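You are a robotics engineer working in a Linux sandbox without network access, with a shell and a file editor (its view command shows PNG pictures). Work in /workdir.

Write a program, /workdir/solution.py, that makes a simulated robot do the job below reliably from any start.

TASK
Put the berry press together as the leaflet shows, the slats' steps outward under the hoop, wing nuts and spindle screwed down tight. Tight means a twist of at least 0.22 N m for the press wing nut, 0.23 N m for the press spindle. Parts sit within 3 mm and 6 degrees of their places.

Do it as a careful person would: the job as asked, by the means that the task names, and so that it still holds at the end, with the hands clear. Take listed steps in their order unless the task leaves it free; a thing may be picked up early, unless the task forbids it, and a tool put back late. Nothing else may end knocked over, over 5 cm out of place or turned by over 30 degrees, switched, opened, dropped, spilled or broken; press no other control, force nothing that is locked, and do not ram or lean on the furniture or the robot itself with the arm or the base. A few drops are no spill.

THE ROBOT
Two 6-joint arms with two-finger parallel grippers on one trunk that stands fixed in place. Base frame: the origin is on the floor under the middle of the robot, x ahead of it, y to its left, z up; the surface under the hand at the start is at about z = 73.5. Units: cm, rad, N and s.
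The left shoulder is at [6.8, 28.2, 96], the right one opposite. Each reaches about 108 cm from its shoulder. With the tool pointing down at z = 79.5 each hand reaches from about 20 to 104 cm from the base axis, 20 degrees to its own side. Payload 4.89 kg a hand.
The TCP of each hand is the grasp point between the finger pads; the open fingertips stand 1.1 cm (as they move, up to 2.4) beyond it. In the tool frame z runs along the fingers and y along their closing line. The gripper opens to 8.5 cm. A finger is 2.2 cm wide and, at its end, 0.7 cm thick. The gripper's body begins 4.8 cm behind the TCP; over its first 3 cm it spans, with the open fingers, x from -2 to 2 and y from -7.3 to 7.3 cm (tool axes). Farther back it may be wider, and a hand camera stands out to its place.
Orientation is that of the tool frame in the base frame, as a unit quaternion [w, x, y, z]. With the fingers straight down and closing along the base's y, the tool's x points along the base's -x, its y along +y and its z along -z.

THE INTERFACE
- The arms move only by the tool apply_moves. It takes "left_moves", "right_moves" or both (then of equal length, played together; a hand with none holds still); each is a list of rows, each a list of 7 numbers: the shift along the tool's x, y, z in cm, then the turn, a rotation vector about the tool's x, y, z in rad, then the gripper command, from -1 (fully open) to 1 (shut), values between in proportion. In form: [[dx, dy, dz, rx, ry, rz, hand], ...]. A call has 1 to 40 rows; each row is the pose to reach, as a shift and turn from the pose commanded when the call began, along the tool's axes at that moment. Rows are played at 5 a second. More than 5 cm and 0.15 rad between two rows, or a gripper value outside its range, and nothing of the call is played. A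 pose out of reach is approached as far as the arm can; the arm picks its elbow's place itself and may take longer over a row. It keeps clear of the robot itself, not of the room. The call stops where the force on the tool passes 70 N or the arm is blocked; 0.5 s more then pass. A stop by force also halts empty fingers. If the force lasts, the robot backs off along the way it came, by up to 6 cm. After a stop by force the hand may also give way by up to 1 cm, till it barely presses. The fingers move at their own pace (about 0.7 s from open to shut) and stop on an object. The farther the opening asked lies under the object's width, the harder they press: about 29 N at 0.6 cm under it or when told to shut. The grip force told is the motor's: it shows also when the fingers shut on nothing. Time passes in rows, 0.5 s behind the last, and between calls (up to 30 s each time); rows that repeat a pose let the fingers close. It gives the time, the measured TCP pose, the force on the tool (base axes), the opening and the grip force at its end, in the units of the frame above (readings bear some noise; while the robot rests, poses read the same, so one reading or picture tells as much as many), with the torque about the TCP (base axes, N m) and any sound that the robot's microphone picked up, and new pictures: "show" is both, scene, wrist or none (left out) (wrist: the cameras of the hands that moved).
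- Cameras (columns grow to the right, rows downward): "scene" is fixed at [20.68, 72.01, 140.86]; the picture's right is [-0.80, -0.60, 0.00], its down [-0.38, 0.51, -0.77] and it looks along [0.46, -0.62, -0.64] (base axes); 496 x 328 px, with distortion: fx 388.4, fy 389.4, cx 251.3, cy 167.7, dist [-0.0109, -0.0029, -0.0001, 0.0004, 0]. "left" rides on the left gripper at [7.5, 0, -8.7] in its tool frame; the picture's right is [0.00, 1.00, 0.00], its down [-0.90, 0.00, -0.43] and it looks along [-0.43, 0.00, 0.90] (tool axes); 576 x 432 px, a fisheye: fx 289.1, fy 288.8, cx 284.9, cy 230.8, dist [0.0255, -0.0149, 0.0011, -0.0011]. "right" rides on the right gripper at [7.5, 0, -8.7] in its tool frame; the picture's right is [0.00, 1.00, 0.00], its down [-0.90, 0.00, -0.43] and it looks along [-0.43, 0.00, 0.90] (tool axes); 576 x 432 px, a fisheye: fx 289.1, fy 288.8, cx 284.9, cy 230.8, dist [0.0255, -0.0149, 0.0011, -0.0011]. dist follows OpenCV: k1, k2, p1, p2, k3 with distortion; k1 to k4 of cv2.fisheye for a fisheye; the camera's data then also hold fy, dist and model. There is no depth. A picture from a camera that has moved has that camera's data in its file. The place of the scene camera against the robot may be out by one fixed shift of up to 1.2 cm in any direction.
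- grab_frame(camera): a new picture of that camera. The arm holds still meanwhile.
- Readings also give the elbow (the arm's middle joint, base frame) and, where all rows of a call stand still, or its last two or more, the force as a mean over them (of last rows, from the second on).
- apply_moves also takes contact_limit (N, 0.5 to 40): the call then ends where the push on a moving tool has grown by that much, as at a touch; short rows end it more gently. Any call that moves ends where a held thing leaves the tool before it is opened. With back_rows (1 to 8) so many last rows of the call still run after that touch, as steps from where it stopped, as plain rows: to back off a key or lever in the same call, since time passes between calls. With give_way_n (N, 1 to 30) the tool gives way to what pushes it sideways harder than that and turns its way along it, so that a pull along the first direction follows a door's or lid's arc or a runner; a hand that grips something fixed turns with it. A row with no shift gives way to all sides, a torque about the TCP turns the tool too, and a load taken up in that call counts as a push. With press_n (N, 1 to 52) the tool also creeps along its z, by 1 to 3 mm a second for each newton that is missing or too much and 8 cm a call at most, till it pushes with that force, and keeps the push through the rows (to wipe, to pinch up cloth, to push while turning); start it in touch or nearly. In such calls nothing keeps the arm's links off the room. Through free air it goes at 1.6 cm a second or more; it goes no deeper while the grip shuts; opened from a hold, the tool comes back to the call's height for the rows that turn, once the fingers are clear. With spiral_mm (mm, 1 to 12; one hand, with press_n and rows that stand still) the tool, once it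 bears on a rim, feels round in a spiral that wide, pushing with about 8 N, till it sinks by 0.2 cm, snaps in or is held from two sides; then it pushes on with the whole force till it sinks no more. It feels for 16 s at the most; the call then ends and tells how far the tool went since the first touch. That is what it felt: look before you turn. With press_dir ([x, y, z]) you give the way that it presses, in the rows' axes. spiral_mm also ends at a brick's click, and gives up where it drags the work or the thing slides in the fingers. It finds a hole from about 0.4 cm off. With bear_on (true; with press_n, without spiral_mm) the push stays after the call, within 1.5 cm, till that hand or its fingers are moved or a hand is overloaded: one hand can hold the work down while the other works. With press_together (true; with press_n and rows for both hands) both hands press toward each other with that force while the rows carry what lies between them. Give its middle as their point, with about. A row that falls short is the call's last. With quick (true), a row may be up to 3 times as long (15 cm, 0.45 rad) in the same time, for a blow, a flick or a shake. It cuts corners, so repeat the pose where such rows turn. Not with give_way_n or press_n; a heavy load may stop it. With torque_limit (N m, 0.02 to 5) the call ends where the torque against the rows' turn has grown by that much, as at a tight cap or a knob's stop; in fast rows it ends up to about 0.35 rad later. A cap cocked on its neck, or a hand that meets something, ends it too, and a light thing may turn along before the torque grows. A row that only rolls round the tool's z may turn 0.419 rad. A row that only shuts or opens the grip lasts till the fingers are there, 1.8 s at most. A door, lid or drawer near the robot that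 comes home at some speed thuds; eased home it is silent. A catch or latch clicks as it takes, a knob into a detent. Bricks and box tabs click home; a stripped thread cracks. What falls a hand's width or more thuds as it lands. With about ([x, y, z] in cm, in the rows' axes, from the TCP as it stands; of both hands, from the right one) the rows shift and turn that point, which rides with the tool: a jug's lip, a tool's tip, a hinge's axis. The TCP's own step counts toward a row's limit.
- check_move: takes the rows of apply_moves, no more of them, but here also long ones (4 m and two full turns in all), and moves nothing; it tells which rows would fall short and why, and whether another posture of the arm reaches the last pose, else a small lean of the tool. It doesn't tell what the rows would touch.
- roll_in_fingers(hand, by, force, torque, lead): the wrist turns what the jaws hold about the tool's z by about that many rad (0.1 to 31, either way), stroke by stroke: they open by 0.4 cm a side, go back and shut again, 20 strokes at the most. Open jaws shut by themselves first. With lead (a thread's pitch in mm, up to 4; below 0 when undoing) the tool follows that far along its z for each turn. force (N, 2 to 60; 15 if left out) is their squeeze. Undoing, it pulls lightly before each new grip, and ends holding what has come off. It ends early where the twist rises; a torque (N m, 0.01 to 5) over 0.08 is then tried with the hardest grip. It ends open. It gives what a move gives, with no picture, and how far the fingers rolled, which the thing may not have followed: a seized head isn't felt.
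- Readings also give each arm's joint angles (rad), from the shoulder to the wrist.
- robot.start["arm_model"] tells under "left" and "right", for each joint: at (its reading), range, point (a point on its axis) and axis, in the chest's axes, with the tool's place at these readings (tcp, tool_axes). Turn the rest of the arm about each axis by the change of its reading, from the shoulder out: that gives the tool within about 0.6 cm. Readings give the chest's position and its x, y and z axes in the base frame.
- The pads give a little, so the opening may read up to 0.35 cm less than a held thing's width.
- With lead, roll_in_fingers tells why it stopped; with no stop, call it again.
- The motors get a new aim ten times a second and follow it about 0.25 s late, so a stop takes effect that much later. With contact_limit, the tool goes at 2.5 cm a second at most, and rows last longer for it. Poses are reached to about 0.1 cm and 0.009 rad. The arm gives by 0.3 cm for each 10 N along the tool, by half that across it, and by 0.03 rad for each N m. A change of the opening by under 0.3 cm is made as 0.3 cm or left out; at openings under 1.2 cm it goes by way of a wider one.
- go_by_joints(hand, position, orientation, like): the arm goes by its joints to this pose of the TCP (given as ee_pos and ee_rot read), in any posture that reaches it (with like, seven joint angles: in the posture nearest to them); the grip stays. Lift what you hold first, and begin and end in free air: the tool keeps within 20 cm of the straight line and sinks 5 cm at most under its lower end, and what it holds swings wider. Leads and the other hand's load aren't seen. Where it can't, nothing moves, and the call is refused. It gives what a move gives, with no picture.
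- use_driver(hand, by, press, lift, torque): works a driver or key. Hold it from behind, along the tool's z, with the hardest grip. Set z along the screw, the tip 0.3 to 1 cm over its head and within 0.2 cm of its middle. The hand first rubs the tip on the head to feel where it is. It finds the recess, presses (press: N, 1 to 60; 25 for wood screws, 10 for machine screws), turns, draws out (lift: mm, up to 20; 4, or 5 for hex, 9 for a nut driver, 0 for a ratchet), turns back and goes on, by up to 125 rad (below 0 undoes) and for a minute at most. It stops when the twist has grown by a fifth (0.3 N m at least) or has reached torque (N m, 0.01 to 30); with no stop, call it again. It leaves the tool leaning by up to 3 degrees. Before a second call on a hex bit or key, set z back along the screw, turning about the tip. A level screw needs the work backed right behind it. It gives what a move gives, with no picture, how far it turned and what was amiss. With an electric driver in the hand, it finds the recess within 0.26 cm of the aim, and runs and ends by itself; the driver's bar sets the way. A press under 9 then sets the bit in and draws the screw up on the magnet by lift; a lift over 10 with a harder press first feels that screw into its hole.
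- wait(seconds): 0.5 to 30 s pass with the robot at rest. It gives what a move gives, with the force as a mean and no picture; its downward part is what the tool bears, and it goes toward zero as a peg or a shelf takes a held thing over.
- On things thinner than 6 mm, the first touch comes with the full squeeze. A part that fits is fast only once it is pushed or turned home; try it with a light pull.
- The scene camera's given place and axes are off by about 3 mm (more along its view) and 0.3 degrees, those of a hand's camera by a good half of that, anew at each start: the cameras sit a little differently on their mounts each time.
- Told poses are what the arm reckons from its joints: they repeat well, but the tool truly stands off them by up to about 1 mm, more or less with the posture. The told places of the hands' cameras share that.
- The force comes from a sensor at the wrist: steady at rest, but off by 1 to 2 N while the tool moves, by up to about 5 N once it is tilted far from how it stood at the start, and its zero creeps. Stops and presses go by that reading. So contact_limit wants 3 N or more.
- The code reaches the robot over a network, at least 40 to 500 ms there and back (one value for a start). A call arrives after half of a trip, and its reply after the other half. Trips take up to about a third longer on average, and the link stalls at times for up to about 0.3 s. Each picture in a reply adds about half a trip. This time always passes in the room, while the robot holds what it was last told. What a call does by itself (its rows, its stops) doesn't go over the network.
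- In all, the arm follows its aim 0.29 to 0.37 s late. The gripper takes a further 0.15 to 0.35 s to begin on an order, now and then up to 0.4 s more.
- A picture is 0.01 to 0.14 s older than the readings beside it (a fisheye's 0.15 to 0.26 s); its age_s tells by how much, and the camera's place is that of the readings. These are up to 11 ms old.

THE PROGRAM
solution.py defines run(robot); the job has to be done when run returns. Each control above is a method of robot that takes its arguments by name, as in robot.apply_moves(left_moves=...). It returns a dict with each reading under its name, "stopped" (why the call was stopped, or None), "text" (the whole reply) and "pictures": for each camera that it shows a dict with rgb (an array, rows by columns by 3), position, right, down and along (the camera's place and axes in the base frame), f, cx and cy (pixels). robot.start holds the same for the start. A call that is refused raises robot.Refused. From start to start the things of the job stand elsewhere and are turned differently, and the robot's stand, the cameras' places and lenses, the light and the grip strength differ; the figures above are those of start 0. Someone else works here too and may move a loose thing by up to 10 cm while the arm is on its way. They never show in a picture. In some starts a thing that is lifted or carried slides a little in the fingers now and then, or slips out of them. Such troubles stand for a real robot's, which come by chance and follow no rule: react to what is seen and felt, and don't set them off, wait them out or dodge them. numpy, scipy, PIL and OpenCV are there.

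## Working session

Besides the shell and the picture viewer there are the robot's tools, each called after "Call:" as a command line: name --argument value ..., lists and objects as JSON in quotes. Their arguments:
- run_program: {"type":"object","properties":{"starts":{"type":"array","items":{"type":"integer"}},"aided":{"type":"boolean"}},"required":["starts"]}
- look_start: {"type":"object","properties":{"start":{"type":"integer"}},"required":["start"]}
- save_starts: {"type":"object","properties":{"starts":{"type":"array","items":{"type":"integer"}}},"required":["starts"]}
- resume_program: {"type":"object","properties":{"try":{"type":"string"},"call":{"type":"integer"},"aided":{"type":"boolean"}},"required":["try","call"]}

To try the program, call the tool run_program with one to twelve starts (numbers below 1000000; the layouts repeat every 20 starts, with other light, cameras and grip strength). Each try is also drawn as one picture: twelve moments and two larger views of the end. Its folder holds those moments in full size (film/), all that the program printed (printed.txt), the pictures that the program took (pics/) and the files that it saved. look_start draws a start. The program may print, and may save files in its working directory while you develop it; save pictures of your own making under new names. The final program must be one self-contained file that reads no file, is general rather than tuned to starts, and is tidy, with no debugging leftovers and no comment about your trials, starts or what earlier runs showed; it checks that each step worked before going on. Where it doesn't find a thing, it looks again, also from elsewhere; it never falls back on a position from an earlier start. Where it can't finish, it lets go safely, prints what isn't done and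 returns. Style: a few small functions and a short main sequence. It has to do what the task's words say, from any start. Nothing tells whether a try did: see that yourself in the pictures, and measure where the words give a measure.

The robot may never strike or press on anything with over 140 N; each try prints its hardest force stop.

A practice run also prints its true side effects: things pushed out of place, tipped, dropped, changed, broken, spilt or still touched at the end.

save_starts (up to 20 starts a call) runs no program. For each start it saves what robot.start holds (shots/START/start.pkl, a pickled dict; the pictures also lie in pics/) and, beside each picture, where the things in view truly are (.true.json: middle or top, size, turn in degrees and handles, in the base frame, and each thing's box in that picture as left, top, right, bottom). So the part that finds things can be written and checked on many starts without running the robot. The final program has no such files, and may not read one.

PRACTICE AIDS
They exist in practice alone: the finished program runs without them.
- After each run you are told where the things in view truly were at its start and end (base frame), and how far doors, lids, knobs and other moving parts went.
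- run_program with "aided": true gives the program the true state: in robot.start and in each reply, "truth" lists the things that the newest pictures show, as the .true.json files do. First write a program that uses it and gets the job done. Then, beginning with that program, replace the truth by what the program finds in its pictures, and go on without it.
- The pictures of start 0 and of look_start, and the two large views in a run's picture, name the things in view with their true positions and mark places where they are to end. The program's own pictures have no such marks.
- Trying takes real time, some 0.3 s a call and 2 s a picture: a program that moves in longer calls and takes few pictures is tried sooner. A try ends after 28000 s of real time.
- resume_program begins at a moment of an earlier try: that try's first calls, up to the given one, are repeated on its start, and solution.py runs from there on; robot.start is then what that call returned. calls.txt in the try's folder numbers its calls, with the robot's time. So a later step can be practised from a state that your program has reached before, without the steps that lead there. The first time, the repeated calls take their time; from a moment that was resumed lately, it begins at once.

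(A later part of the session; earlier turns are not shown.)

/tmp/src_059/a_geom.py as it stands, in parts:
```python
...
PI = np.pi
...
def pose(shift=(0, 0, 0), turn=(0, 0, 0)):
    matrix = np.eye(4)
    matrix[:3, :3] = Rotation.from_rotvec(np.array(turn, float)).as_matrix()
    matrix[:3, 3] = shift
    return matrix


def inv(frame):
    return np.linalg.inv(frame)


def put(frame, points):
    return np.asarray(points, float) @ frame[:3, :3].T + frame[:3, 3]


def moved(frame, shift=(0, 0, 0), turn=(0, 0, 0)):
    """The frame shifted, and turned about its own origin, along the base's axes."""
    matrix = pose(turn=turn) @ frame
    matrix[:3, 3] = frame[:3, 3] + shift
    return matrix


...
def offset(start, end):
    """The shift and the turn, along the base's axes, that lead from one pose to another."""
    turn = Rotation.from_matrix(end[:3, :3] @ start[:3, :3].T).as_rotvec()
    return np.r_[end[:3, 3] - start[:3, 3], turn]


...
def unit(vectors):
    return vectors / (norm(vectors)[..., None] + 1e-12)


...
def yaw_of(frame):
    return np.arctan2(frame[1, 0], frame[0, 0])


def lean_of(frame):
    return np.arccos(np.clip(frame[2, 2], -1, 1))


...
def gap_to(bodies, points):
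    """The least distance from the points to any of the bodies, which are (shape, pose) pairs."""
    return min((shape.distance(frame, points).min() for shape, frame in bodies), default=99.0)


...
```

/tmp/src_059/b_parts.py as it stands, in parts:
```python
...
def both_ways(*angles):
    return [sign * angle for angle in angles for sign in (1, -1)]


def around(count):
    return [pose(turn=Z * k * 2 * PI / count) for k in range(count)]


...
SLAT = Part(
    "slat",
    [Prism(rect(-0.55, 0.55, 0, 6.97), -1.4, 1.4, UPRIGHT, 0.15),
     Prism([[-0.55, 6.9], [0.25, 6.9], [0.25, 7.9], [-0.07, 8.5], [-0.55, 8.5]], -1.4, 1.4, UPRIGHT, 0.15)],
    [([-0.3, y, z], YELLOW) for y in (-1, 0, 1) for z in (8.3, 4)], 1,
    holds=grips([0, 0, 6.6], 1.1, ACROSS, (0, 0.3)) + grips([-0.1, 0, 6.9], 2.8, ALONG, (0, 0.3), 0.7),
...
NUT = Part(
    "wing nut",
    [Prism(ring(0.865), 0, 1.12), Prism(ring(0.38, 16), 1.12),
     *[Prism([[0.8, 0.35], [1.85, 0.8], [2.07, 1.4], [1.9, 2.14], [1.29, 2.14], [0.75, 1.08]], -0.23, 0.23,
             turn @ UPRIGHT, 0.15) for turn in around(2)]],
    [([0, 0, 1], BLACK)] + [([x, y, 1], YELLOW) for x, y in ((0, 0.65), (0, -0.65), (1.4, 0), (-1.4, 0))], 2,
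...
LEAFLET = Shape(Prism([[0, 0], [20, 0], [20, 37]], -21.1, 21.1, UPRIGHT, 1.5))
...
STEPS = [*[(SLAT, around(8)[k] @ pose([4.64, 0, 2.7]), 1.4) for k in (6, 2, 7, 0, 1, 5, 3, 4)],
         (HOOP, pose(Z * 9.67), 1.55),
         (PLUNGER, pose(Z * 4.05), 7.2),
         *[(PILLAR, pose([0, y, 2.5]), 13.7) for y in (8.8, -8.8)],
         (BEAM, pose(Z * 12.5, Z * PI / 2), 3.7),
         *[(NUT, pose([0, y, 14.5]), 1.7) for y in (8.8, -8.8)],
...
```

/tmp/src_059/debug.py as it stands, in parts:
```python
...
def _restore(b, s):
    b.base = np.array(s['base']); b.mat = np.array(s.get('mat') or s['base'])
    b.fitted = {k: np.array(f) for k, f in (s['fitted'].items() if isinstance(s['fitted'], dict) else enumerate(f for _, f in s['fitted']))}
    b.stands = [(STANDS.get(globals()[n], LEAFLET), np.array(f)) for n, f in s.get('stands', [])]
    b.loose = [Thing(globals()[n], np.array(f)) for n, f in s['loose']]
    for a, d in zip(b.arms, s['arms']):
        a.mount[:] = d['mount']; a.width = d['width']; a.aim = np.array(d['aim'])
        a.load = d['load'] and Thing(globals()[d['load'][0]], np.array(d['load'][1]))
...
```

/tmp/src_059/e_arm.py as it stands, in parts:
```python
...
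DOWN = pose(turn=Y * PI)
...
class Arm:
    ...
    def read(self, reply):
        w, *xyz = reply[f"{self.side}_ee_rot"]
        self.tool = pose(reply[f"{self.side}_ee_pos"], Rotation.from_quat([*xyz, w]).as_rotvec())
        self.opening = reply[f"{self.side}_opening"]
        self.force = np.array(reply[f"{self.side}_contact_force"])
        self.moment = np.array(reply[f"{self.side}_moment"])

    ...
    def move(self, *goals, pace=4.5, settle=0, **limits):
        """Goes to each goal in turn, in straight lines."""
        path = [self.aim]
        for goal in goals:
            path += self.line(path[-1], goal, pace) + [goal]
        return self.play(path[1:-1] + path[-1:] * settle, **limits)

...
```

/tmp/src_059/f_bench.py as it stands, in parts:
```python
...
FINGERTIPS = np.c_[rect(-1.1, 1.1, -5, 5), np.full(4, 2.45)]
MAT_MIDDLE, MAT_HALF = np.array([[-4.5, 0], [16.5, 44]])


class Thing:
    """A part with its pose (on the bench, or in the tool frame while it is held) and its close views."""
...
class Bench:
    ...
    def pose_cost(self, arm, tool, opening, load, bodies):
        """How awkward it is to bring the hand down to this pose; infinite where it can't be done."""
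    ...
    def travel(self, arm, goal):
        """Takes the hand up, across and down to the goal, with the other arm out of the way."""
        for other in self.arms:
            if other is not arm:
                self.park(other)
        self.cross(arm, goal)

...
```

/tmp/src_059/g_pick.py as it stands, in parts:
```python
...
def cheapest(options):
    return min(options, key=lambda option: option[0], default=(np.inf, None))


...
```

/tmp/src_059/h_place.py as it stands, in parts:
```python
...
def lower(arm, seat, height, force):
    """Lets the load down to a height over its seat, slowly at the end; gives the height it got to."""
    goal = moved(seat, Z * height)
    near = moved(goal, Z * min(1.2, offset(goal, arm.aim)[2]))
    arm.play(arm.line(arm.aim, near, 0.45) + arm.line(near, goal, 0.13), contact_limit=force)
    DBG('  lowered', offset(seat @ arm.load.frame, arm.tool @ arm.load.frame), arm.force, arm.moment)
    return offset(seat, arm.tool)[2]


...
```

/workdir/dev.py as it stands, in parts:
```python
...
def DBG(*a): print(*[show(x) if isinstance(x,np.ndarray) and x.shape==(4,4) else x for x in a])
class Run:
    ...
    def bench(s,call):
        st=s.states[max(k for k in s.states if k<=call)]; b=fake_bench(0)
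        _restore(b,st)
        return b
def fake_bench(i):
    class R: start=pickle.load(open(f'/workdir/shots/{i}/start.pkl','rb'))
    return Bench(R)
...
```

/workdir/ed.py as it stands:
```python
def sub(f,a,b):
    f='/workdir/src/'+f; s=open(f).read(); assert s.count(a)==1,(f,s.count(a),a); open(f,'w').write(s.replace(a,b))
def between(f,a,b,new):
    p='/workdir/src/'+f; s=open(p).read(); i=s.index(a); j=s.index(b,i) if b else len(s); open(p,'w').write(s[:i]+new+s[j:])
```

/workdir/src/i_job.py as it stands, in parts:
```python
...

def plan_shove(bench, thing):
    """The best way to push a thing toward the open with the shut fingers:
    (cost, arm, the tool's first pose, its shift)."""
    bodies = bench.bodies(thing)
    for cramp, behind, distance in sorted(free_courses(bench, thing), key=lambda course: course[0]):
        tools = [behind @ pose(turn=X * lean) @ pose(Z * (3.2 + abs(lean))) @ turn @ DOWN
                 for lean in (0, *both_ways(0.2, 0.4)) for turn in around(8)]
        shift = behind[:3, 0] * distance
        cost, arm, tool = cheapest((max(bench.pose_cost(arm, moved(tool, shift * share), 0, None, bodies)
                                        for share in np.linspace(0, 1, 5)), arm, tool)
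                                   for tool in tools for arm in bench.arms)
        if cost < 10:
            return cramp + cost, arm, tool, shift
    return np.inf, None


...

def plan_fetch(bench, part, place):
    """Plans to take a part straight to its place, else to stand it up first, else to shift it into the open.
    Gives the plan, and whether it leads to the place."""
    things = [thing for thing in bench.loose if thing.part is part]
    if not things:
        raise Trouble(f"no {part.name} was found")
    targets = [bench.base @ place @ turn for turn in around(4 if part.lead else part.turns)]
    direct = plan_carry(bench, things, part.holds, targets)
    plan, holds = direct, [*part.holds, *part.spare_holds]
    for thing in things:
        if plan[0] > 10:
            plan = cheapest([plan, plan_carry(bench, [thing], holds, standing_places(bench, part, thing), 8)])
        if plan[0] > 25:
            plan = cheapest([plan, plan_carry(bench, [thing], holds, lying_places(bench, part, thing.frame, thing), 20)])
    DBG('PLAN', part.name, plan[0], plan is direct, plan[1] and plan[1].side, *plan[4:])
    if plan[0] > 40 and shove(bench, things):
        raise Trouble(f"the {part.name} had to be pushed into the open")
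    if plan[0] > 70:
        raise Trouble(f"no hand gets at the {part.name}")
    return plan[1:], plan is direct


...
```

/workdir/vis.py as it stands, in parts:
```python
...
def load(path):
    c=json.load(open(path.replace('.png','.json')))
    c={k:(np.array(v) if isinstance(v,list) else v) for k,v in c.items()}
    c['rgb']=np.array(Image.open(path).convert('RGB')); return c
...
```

```bash
cd /workdir && python3 - <<'E'
exec(open('/workdir/ed.py').read())
sub('f_bench.py','''MAT_MIDDLE, MAT_HALF = np.array([[-4.5, 0], [16.5, 44]])
''','''MAT_MIDDLE, MAT_HALF = np.array([[-4.5, 0], [16.5, 44]])
MAT_BACK = MAT_MIDDLE[0] + MAT_HALF[0]
''')
between('i_job.py','def plan_shove(','def plan_fetch(','''def is_cornered(bench, thing):
    """Whether it is a slat that lies flat behind the mat, so low that no finger gets behind it from there."""
    x, _, z = put(inv(bench.mat) @ thing.frame, thing.part.shape.heart)
    return thing.part is SLAT and x > MAT_BACK and z < 0.1


def drag_courses(bench, thing):
    """Ways to drag a cornered slat by its top, clear of the mat's edge and the leaflet; given like those to push."""
    points, heart = (put(thing.frame, local) for local in (thing.part.shape.points[::5], thing.part.shape.heart))
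    for start in (pose(heart - Z * 0.8, Z * yaw_of(bench.mat)) @ turn for turn in around(32)):
        ends = []
        for distance in np.arange(1.5, 30, 1.5):
            shifted = points + start[:3, 0] * distance
            x, y, _ = put(inv(bench.mat), shifted).T
            gap, from_mat = gap_to(bench.bodies(thing) + bench.stands, shifted), x.min() - MAT_BACK
            if gap < -0.3 or from_mat < -0.6 or abs(y).max() > MAT_HALF[1]:
                break
            ends.append((0.02 * distance - min(gap, 4) - min(from_mat, 3), start, distance))
        if ends:
            yield cheapest(ends)


def plan_shove(bench, thing):
    """The best way to push or drag a thing toward the open with the shut fingers:
    (cost, arm, the tool's first pose, its shift, whether it drags)."""
    bodies, drags = bench.bodies(thing), is_cornered(bench, thing)
    courses = (drag_courses if drags else free_courses)(bench, thing)
    for cramp, start, distance in sorted(courses, key=lambda course: course[0]):
        tools = [start @ pose(turn=X * lean) @ pose(Z * (3.2 + abs(lean))) @ turn @ DOWN
                 for lean in (0, *both_ways(0.2, 0.4)) for turn in around(8)]
        shift = start[:3, 0] * distance
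        cost, arm, tool = cheapest((max(bench.pose_cost(arm, moved(tool, shift * share), 0, None, bodies)
                                        for share in np.linspace(0, 1, 9 if drags else 5)), arm, tool)
                                   for tool in tools for arm in bench.arms)
        if cost < 10:
            return cramp + cost, arm, tool, shift, drags
    return np.inf, None


def shove(bench, things):
    """Shifts one of the things that can't topple into the open; tells whether there was a way to."""
    cost, *plan = cheapest(plan_shove(bench, thing) for thing in things if thing.part is NUT or lean_of(thing.frame) > 1)
    DBG('SHOVE', cost, *plan[1:])
    if cost < np.inf:
        arm, tool, shift, drags = plan
        bench.failed_grips.append(tool)
        arm.width = 0
        bench.travel(arm, moved(tool, Z * 4))
        if drags:
            lower(arm, tool, 0, 3)
            arm.move(moved(arm.aim, shift), pace=0.4, press_n=5, contact_limit=12)
            DBG('  dragged', offset(tool, arm.tool), arm.force)
        else:
            arm.move(tool, moved(tool, shift), pace=0.4, contact_limit=5)
        arm.move(moved(arm.aim, Z * 4 - 0.4 * unit(shift)), pace=1)
    return cost < np.inf


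''')
sub('h_place.py',"    DBG('  lowered', offset(seat @ arm.load.frame, arm.tool @ arm.load.frame), arm.force, arm.moment)","    DBG('  lowered', offset(seat @ arm.load.frame, arm.tool @ arm.load.frame) if arm.load else offset(seat, arm.tool), arm.force, arm.moment)")
E
grep -c "def plan_fetch" src/i_job.py
cat > /tmp/t.py <<'E'
exec(open('dev.py').read())
import multiprocessing as mp
st=pickle.load(open('runs/059_start96/dbg.pkl','rb'))['states'][494]
def go(a):
    lf,y=a; b=fake_bench(96); _restore(b,st); b.stands[-1]=(LEAFLET,b.mat@pose([lf[0],lf[1],-.9],Z*np.radians(lf[2])))
    t=Thing(SLAT,b.mat@pose([13.5,y,-.9],-Z*PI/2)@SLAT.falls[0]); b.loose.append(t); out=[]; t0=time.time()
    for n in range(4):
        O=[]; globals()['DBG']=lambda *a:O.append(a); globals()['shove']=lambda *a:False
        try: plan_fetch(b,SLAT,STEPS[7][1])
        except Trouble: pass
        out.append(round(O[0][2]))
        if O[0][2]<=40: break
        p=plan_shove(b,t)
        if p[0]==np.inf: out.append('X'); break
        t.frame=moved(t.frame,p[3]); out.append(f"{p[3][:2].round(1)}lean{lean_of(p[2]@DOWN):.1f}")
    return a,out,round(time.time()-t0)
with mp.get_context('fork').Pool(2) as p:
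    for r in p.imap(go,[(lf,y) for lf in ((18,5.7,-7),(16.5,3,0),(16.3,6,5)) for y in (3,11.5,20,32)]): print(*r,flush=True)
E
OMP_NUM_THREADS=1 timeout 550 python3 - < /tmp/t.py
```

```text
1
((18, 5.7, -7), 3) [55, '[ 2.9 14.7]lean0.0', 18] 14
((18, 5.7, -7), 11.5) [53, '[ 4.9 25. ]lean0.0', 13] 10
((18, 5.7, -7), 20) [52, '[ 6.3 15.3]lean0.0', 13] 8
((18, 5.7, -7), 32) [52, '[4.2 4.2]lean0.0', 13] 8
((16.5, 3, 0), 3) [62, '[-0.  28.5]lean0.0', 52, '[4.4 0.9]lean0.0', 13] 20
((16.5, 3, 0), 11.5) [62, '[-0. 21.]lean0.0', 52, '[3. 0.]lean0.0', 13] 21
((16.5, 3, 0), 20) [56, '[ 2.9 14.7]lean0.0', 13] 13
((16.5, 3, 0), 32) [52, '[2.9 0.6]lean0.0', 13] 13
((16.3, 6, 5), 3) [68, '[  2.9 -14.7]lean0.0', 140, '[  0.  -16.5]lean0.2', 14] 42
((16.3, 6, 5), 11.5) [73, '[-0. 24.]lean0.2', 52, '[2.9 0.6]lean0.0', 13] 26
((16.3, 6, 5), 20) [119, '[-0. 15.]lean0.4', 52, '[2.9 0.6]lean0.0', 13] 25
((16.3, 6, 5), 32) [52, '[4.2 4.2]lean0.0', 13] 12
```

```bash
cd /workdir; ls; ls src; wc -l src/* solution.py; diff -r src /tmp/src_059; cmp solution.py /tmp/solution_059.py; cat h_resume.py src/h_resume.py 2>/dev/null; cat resume.py; cat build.py
```

```text
baseerr.py
build.py
cl.sh
dev.py
ed.py
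feas.py
fin.py
h_fall.py
h_hoop.py
h_nut.py
h_nut2.py
h_resume.py
h_spindle.py
h_spiral.py
h_tight.py
held.py
heldset.py
hooptrk.py
hp.sh
keep
keep.py
lg.sh
nutpos.py
nutsum.py
pics
probes.py
recon.py
resume.py
runs
shots
solution.py
src
start0
sum.py
trk.py
truths.py
vis.py
a_geom.py
b_parts.py
c_vision.py
d_find.py
debug.py
e_arm.py
f_bench.py
g_pick.py
h_place.py
i_job.py
lib0.py
   177 src/a_geom.py
   144 src/b_parts.py
   169 src/c_vision.py
   132 src/d_find.py
    60 src/debug.py
   117 src/e_arm.py
   210 src/f_bench.py
   134 src/g_pick.py
   204 src/h_place.py
   238 src/i_job.py
    30 src/lib0.py
  1473 solution.py
  3088 total
diff -r src/f_bench.py /tmp/src_059/f_bench.py
8d7
< MAT_BACK = MAT_MIDDLE[0] + MAT_HALF[0]
diff -r src/h_place.py /tmp/src_059/h_place.py
34c34
<     DBG('  lowered', offset(seat @ arm.load.frame, arm.tool @ arm.load.frame) if arm.load else offset(seat, arm.tool), arm.force, arm.moment)
---
>     DBG('  lowered', offset(seat @ arm.load.frame, arm.tool @ arm.load.frame), arm.force, arm.moment)
diff -r src/i_job.py /tmp/src_059/i_job.py
69,90d68
< def is_cornered(bench, thing):
<     """Whether it is a slat that lies flat behind the mat, so low that no finger gets behind it from there."""
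<     x, _, z = put(inv(bench.mat) @ thing.frame, thing.part.shape.heart)
<     return thing.part is SLAT and x > MAT_BACK and z < 0.1
< 
< 
< def drag_courses(bench, thing):
<     """Ways to drag a cornered slat by its top, clear of the mat's edge and the leaflet; given like those to push."""
<     points, heart = (put(thing.frame, local) for local in (thing.part.shape.points[::5], thing.part.shape.heart))
<     for start in (pose(heart - Z * 0.8, Z * yaw_of(bench.mat)) @ turn for turn in around(32)):
<         ends = []
<         for distance in np.arange(1.5, 30, 1.5):
<             shifted = points + start[:3, 0] * distance
<             x, y, _ = put(inv(bench.mat), shifted).T
<             gap, from_mat = gap_to(bench.bodies(thing) + bench.stands, shifted), x.min() - MAT_BACK
<             if gap < -0.3 or from_mat < -0.6 or abs(y).max() > MAT_HALF[1]:
<                 break
<             ends.append((0.02 * distance - min(gap, 4) - min(from_mat, 3), start, distance))
<         if ends:
<             yield cheapest(ends)
< 
< 
92,97c70,74
<     """The best way to push or drag a thing toward the open with the shut fingers:
<     (cost, arm, the tool's first pose, its shift, whether it drags)."""
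<     bodies, drags = bench.bodies(thing), is_cornered(bench, thing)
<     courses = (drag_courses if drags else free_courses)(bench, thing)
<     for cramp, start, distance in sorted(courses, key=lambda course: course[0]):
<         tools = [start @ pose(turn=X * lean) @ pose(Z * (3.2 + abs(lean))) @ turn @ DOWN
---
>     """The best way to push a thing toward the open with the shut fingers:
>     (cost, arm, the tool's first pose, its shift)."""
>     bodies = bench.bodies(thing)
>     for cramp, behind, distance in sorted(free_courses(bench, thing), key=lambda course: course[0]):
>         tools = [behind @ pose(turn=X * lean) @ pose(Z * (3.2 + abs(lean))) @ turn @ DOWN
99c76
<         shift = start[:3, 0] * distance
---
>         shift = behind[:3, 0] * distance
101c78
<                                         for share in np.linspace(0, 1, 9 if drags else 5)), arm, tool)
---
>                                         for share in np.linspace(0, 1, 5)), arm, tool)
104c81
<             return cramp + cost, arm, tool, shift, drags
---
>             return cramp + cost, arm, tool, shift
109c86
<     """Shifts one of the things that can't topple into the open; tells whether there was a way to."""
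---
>     """Pushes one of the things that can't topple into the open; tells whether there was a way to."""
113c90
<         arm, tool, shift, drags = plan
---
>         arm, tool, shift = plan
117,123c94,95
<         if drags:
<             lower(arm, tool, 0, 3)
<             arm.move(moved(arm.aim, shift), pace=0.4, press_n=5, contact_limit=12)
<             DBG('  dragged', offset(tool, arm.tool), arm.force)
<         else:
<             arm.move(tool, moved(tool, shift), pace=0.4, contact_limit=5)
<         arm.move(moved(arm.aim, Z * 4 - 0.4 * unit(shift)), pace=1)
---
>         arm.move(tool, moved(tool, shift), pace=0.4, contact_limit=5)
>         arm.move(moved(arm.aim, Z * 4 - 0.05 * shift), pace=1)
_job = _main
def main(bench):
    Bench.changes = lambda self, area, index=0: area[0]
    bench.first_areas = [1]; bench.begun = set(bench.fitted)
    globals()['Bench'] = lambda robot: bench
    _job(bench.arms[0].robot)
"""python3 resume.py TRY CALL body.py : builds a dev solution that restores the bench state and runs body (def main(bench))"""
import sys,pickle,subprocess
d,call,body=sys.argv[1],int(sys.argv[2]),sys.argv[3]
S=pickle.load(open(f'/workdir/runs/{d}/dbg.pkl','rb'))['states']
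st=S[max(k for k in S if k<=call)]
open('/tmp/_x.py','w').write(f"\n_ST={st!r}\n"+open(body).read()+f"\ndef _main(robot):\n    _N['calls']={call}\n    bench=Bench(robot); _restore(bench,_ST); main(bench)\n")
subprocess.run(['python3','/workdir/build.py','dev','/tmp/_x.py'])
import sys,glob
mode=sys.argv[1]
s=''.join(open(f).read() for f in sorted(glob.glob('/workdir/src/[a-z]_*.py')))
if mode=='final':
    s=''.join(l for l in s.splitlines(True) if not l.strip().startswith('DBG(')).rstrip()+'\n'
else:
    s+=open('/workdir/src/debug.py').read()
    for f in sys.argv[2:]: s+=open(f).read()
compile(s,'solution.py','exec')
open('/workdir/solution.py','w').write(s); print(len(s.splitlines()),'lines')
```

```bash
cd /workdir; cat src/i_job.py src/e_arm.py
```

```text
# ---------------------------------------------------------------- the job

def stopovers(bench, part, attitudes, but=None):
    """Free places on the mat before the base where the part can be put down, turned like one of the attitudes."""
    frames = []
    for attitude in attitudes:
        rest = moved(attitude, -put(attitude, part.shape.heart))
        rest = moved(rest, -Z * put(rest, part.shape.points)[:, 2].min())
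        frames += [pose([x, y, 0]) @ turn @ rest for x, y in ((-16.5, -10), (-15, 0), (-16.5, 10)) for turn in around(8)]
    return [bench.mat @ frame for frame in frames if put(frame, part.shape.points)[:, 0].min() > -21
            and gap_to(bench.bodies(but), put(bench.mat @ frame, part.shape.points[::5])) > 1]


def standing_places(bench, part, but=None):
    """Where the part can be stood up: the spindle loosely in the beam, the others on the mat.
    The squat ones also right themselves from a lean."""
    if part is SPINDLE:
        return [bench.base @ pose(Z * 12.5) @ turn for turn in around(16)]
    leans = {NUT: both_ways(X * 0.65), PLUNGER: both_ways(Y * 0.5)}.get(part, [])
    return stopovers(bench, part, [np.eye(4)] + [pose(turn=lean) for lean in leans], but)


def lying_places(bench, part, frame, but=None):
    """Where the part can be laid in the open, with its head away from the press: a wing nut or the spindle
    on its side, the others turned as they are."""
    attitudes = part.alike(part.falls[0]) if part.lead else [frame]
    return [place for place in stopovers(bench, part, attitudes, but) if place[0, 2] < 0.15]


def set_down(bench, arm, lying_cost=30):
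    """Puts the held part down, standing unless that is so much more awkward than lying."""
    load, part, bodies = arm.load, arm.load.part, bench.bodies()
    cost, target = best_target(bench, arm, load, arm.opening, standing_places(bench, part), bodies)
    if cost > lying_cost:
        other, flat = best_target(bench, arm, load, arm.opening, lying_places(bench, part, arm.tool @ load.frame), bodies)
        cost, target = cheapest([(cost, target), (other + lying_cost, flat)])
    DBG('set down', part.name, cost, target)
    if cost == np.inf:
        raise Trouble(f"there is no room to put the {part.name} down")
    seat = target @ inv(load.frame)
    if target[2, 3] > bench.base[2, 3] + 10:
        seat = enter(bench, arm, inv(bench.base) @ target, 2.8)
    else:
        bench.travel(arm, moved(seat, Z * 2))
    any(lower(arm, seat, -1, force) < 0.3 for force in (3, 4))
    frame = arm.tool @ load.frame
    bench.loose.append(Thing(part, frame if lean_of(frame) > 0.7 else pose(target[:3, 3], Z * yaw_of(frame))))
    let_go(arm)


def free_courses(bench, thing):
    """Ways to push a thing, along its own axes or the mat's: how cramped it then lies, a frame just
    behind it with x along the way, and the distance."""
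    points, heart = (put(thing.frame, local) for local in (thing.part.shape.points, thing.part.shape.heart))
    for yaw in (np.arctan2(thing.frame[1, 2], thing.frame[0, 2]), yaw_of(bench.mat)):
        for course in (pose([*heart[:2], points[:, 2].min()], Z * yaw) @ turn for turn in around(4)):
            way = course[:3, 0]
            behind = course @ pose([((points - heart) @ way).min() - 2, 0, -0.4])
            repeats = sum(norm(offset(behind, tried)[:2]) < 3 for tried in bench.failed_grips)
            for distance in np.arange(1.5, 13, 1.5):
                gap = gap_to(bench.bodies(thing) + bench.stands, points + way * distance)
                x, y, _ = put(inv(bench.mat), heart + way * distance)
                if gap < -0.3 or x < -17:
                    break
                if distance > 4:
                    yield 6 * repeats + 0.3 * np.hypot(x + 15, abs(y) - 16) - min(gap, 4), behind, distance


def is_cornered(bench, thing):
    """Whether it is a slat that lies flat behind the mat, so low that no finger gets behind it from there."""
    x, _, z = put(inv(bench.mat) @ thing.frame, thing.part.shape.heart)
    return thing.part is SLAT and x > MAT_BACK and z < 0.1


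def drag_courses(bench, thing):
    """Ways to drag a cornered slat by its top, clear of the mat's edge and the leaflet; given like those to push."""
    points, heart = (put(thing.frame, local) for local in (thing.part.shape.points[::5], thing.part.shape.heart))
    for start in (pose(heart - Z * 0.8, Z * yaw_of(bench.mat)) @ turn for turn in around(32)):
        ends = []
        for distance in np.arange(1.5, 30, 1.5):
            shifted = points + start[:3, 0] * distance
            x, y, _ = put(inv(bench.mat), shifted).T
            gap, from_mat = gap_to(bench.bodies(thing) + bench.stands, shifted), x.min() - MAT_BACK
            if gap < -0.3 or from_mat < -0.6 or abs(y).max() > MAT_HALF[1]:
                break
            ends.append((0.02 * distance - min(gap, 4) - min(from_mat, 3), start, distance))
        if ends:
            yield cheapest(ends)


def plan_shove(bench, thing):
    """The best way to push or drag a thing toward the open with the shut fingers:
    (cost, arm, the tool's first pose, its shift, whether it drags)."""
    bodies, drags = bench.bodies(thing), is_cornered(bench, thing)
    courses = (drag_courses if drags else free_courses)(bench, thing)
    for cramp, start, distance in sorted(courses, key=lambda course: course[0]):
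        tools = [start @ pose(turn=X * lean) @ pose(Z * (3.2 + abs(lean))) @ turn @ DOWN
                 for lean in (0, *both_ways(0.2, 0.4)) for turn in around(8)]
        shift = start[:3, 0] * distance
        cost, arm, tool = cheapest((max(bench.pose_cost(arm, moved(tool, shift * share), 0, None, bodies)
                                        for share in np.linspace(0, 1, 9 if drags else 5)), arm, tool)
                                   for tool in tools for arm in bench.arms)
        if cost < 10:
            return cramp + cost, arm, tool, shift, drags
    return np.inf, None


def shove(bench, things):
    """Shifts one of the things that can't topple into the open; tells whether there was a way to."""
    cost, *plan = cheapest(plan_shove(bench, thing) for thing in things if thing.part is NUT or lean_of(thing.frame) > 1)
    DBG('SHOVE', cost, *plan[1:])
    if cost < np.inf:
        arm, tool, shift, drags = plan
        bench.failed_grips.append(tool)
        arm.width = 0
        bench.travel(arm, moved(tool, Z * 4))
        if drags:
            lower(arm, tool, 0, 3)
            arm.move(moved(arm.aim, shift), pace=0.4, press_n=5, contact_limit=12)
            DBG('  dragged', offset(tool, arm.tool), arm.force)
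        else:
            arm.move(tool, moved(tool, shift), pace=0.4, contact_limit=5)
        arm.move(moved(arm.aim, Z * 4 - 0.4 * unit(shift)), pace=1)
    return cost < np.inf


def plan_fetch(bench, part, place):
    """Plans to take a part straight to its place, else to stand it up first, else to shift it into the open.
    Gives the plan, and whether it leads to the place."""
    things = [thing for thing in bench.loose if thing.part is part]
    if not things:
        raise Trouble(f"no {part.name} was found")
    targets = [bench.base @ place @ turn for turn in around(4 if part.lead else part.turns)]
    direct = plan_carry(bench, things, part.holds, targets)
    plan, holds = direct, [*part.holds, *part.spare_holds]
    for thing in things:
        if plan[0] > 10:
            plan = cheapest([plan, plan_carry(bench, [thing], holds, standing_places(bench, part, thing), 8)])
        if plan[0] > 25:
            plan = cheapest([plan, plan_carry(bench, [thing], holds, lying_places(bench, part, thing.frame, thing), 20)])
    DBG('PLAN', part.name, plan[0], plan is direct, plan[1] and plan[1].side, *plan[4:])
    if plan[0] > 40 and shove(bench, things):
        raise Trouble(f"the {part.name} had to be pushed into the open")
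    if plan[0] > 70:
        raise Trouble(f"no hand gets at the {part.name}")
    return plan[1:], plan is direct


def fetch(bench, part, place, depth):
    """Gets a part into a hand that can fit it; gives that arm."""
    for _ in range(6):
        (arm, thing, frame, hold, width), is_direct = plan_fetch(bench, part, place)
        if sight(bench, arm, thing, frame, hold, width):
            grasp(bench, arm, thing, hold, width)
            if not (is_direct and is_started(bench, arm, place, depth)):
                lift(bench, arm)
            if is_direct:
                return arm
            set_down(bench, arm)
    raise Trouble(f"no hand gets a good hold of the {part.name}")


def do_step(bench, step):
    part, place, depth = STEPS[step]
    arm = fetch(bench, part, place, depth)
    bench.begun.add(step)
    if part.lead:
        screw_down(bench, arm, place, depth)
    else:
        target = best_target(bench, arm, arm.load, arm.opening, part.alike(bench.base @ place), bench.bodies())[1]
        if is_started(bench, arm, place, depth):
            target = min(part.alike(target), key=lambda frame: norm(offset(frame, arm.tool @ arm.load.frame)))
        target = inv(bench.base) @ target
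        (work_hoop_down if part is HOOP else insert)(bench, arm, target, depth)
        if part in (HOOP, PLUNGER):
            centre(bench, arm, target)
    let_go(arm)
    bench.fitted[step], views = place, [arm.look()]
    bench.refresh_base(views, arm)
    if not (check_place(bench, step, views) or check_place(bench, step, bench.changes(bench.view_press()))):
        bench.begun.remove(step)
        raise Trouble(f"the {part.name} does not sit in its place")


def free_hands(bench):
    for arm in bench.arms:
        if arm.load:
            set_down(bench, arm, -20 if arm.load.part is SPINDLE else 30)
        elif arm.width == 0:
            let_go(arm)


def get_bearings(bench):
    bench.find_base()
    for arm in bench.arms:
        bench.calibrate(arm)
    bench.mat = bench.base
    bench.first_areas = [bench.view_press(), *bench.view_mat()]
    bench.survey(bench.first_areas)
    bench.stands = [(STANDS[thing.part], thing.frame) for thing in bench.loose if thing.part in STANDS]
    bench.stands.append((LEAFLET, bench.find_leaflet(bench.first_areas[0][0])))
    DBG('leaflet', inv(bench.base) @ bench.stands[-1][1])


def take_stock(bench):
    """After a trouble: sees anew what sits on the press, and where the other parts lie."""
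    free_hands(bench)
    press = bench.view_press()
    views, suspects = bench.changes(press), [STEPS[bench.open_steps()[0]][0]]
    if suspects == [HOOP] and likeliest(bench.perched(HOOP, views))[1] < 0.15:
        suspects.append(SLAT)
    for step in sorted(bench.begun):
        if STEPS[step][0] in [HOOP, *suspects] and not STEPS[step][0].lead:
            check_place(bench, step, views)
    if bench.open_steps():
        bench.survey([press, *bench.view_mat()])


def run(robot):
    bench, tally = Bench(robot), []
    while bench.open_steps() and len(tally) < 20 and tally.count(len(bench.fitted)) < 8 and bench.vain_searches < 4:
        try:
            take_stock(bench) if bench.first_areas else get_bearings(bench)
            for step in bench.open_steps():
                do_step(bench, step)
            check_place(bench, HOOP_STEP, bench.changes(bench.view_press()))
        except (Trouble, robot.Refused) as trouble:
            print(f"Trouble: {trouble}")
            DBG('TROUBLE', trouble)
        tally.append(len(bench.fitted))
    try:
        free_hands(bench)
        for arm in bench.arms:
            bench.park(arm)
    except (Trouble, robot.Refused) as trouble:
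        print(f"Trouble: {trouble}")
    missing = [STEPS[step][0].name for step in bench.open_steps()]
    print(f"Not fitted: {', '.join(missing)}." if missing else "The press is put together.")
# ---------------------------------------------------------------- the arms

OPEN = 8.5
DOWN = pose(turn=Y * PI)
FULL_STRETCH, FULL_ROLL = 80.8, 2.95


class Arm:
    """One arm with its gripper and camera. aim is the pose last commanded, tool the one measured."""

    def __init__(self, robot, side):
        self.robot, self.side = robot, side
        model = robot.start["arm_model"][side]
        points = np.array(model["point"])
        self.shoulder = points[0] + robot.start["chest position"]
        self.sidestep = (model["tcp"] - points[0]) @ model["axis"][1]
        self.mount, self.width, self.load = np.zeros(6), OPEN, None
        self.read(robot.start)
        self.aim = self.tool

    def read(self, reply):
        w, *xyz = reply[f"{self.side}_ee_rot"]
        self.tool = pose(reply[f"{self.side}_ee_pos"], Rotation.from_quat([*xyz, w]).as_rotvec())
        self.opening = reply[f"{self.side}_opening"]
        self.force = np.array(reply[f"{self.side}_contact_force"])
        self.moment = np.array(reply[f"{self.side}_moment"])

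    def posture(self, position, axis):
        """The axis of the wrist's middle joint, and how far the arm is stretched."""
        wrist = position - 24.2 * axis - self.shoulder
        heading = np.arctan2(wrist[1], wrist[0]) - np.arcsin(np.clip(self.sidestep / norm(wrist[:2]), -1, 1))
        across = np.array([-np.sin(heading), np.cos(heading), 0])
        ahead = unit(np.cross(axis, across))
        return ahead, norm(wrist - 10 * ahead - self.sidestep * across)

    def strain(self, tool):
        """0 for an easy pose, rising toward the arm's limits, infinite beyond them."""
        stretch = self.posture(tool[:3, 3], tool[:3, 2])[1]
        sideways = abs(np.cross(Z, unit((tool[:3, 3] - self.shoulder) * [1, 1, 0])) @ tool[:3, 2])
        across = abs(put(tool, -Z * 24.2)[1] - self.shoulder[1])
        roll = abs(self.roll(tool))
        if not 22 < stretch < FULL_STRETCH or roll > FULL_ROLL or sideways > 0.8 or across > 76:
            return np.inf
        return max(0, stretch - 78.5) * 0.5 + max(0, roll - 2.4) * 2 + 0.05 * roll

    def roll(self, tool):
        """The last joint's angle at this pose."""
        ahead = self.posture(tool[:3, 3], tool[:3, 2])[0]
        return np.arctan2(-tool[:3, 1] @ ahead, -tool[:3, 0] @ ahead)

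    def rolled(self, position, axis, roll):
        """The tool's pose with this place and direction, and the last joint at this angle."""
        ahead, tool = self.posture(position, axis)[0], pose(position)
        tool[:3, :3] = np.array([-ahead, np.cross(ahead, axis), axis]).T
        return tool @ pose(turn=-Z * roll)

    def line(self, start, end, pace=4.5):
        """Poses along a straight line, near enough for rows; the last joint stays within its range."""
        a, b = (np.r_[tool[:3, 3], tool[:3, 2], self.roll(tool)] for tool in (start, end))
        count = 1
        while True:
            path = [self.rolled(v[:3], unit(v[3:6]), v[6]) for v in np.linspace(a, b, count + 1)]
            steps = np.array([offset(*pair) for pair in zip(path, path[1:])])
            excess = max(norm(steps[:, :3]).max() / pace, norm(steps[:, 3:]).max() / 0.145)
            if excess <= 1:
                return path[1:]
            count = int(count * excess) + 1

    def play(self, path, **limits):
        """Moves along the poses; gives why the move was stopped, or None."""
        for first in range(0, len(path), 40):
            piece, hand = path[first:first + 40], 1 - 2 * self.width / OPEN
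            rows = [[*map(float, offset(np.eye(4), inv(self.aim) @ tool)), float(hand)] for tool in piece]
            reply = self.robot.apply_moves(**{f"{self.side}_moves": rows}, **limits)
            self.read(reply)
            stop, goal = reply["stopped"], piece[-1]
            if not stop and "out of reach" in reply["text"] and norm(offset(self.tool, goal)) > 0.5:
                stop = "fell short of its goal"
            self.aim = self.tool if stop else at_height(goal, self.tool[2, 3]) if "press_n" in limits else goal
            if self.load and self.opening < 0.3:
                name, self.load = self.load.part.name, None
                raise Trouble(f"the {name} slipped out of the fingers")
            if stop:
                return stop
        return None

    def move(self, *goals, pace=4.5, settle=0, **limits):
        """Goes to each goal in turn, in straight lines."""
        path = [self.aim]
        for goal in goals:
            path += self.line(path[-1], goal, pace) + [goal]
        return self.play(path[1:-1] + path[-1:] * settle, **limits)

    def trim(self):
        """Takes over the measured place where the hand, at rest in free air, stands off its aim."""
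        if norm(offset(self.aim, self.tool)[:3]) > 0.15:
            self.play([self.aim] * 3)
        lag = offset(self.aim, self.tool)[:3]
        if norm(lag) > 0.15:
            self.aim = moved(self.aim, lag)

    def twist(self, angle, sink=0.0, pace=0.4, axis=None, **limits):
        """Turns the hand clockwise about an upright axis, which is its own if none is given."""
        pivot = pose(self.aim[:3, 3] if axis is None else axis)
        return self.play([pivot @ pose(-Z * sink * share, -Z * angle * share) @ inv(pivot) @ self.aim
                          for share in np.linspace(0, 1, int(abs(angle) / pace) + 2)[1:]], **limits)

    def grip(self, width):
        if abs(width - self.width) > 0.05:
            self.width = float(np.clip(width, 0, OPEN))
            self.play([self.aim] * 3)

    def look(self):
        picture = self.robot.grab_frame(camera=self.side)["pictures"][self.side]
        return View(picture, self.tool, self.opening, self.mount)
```

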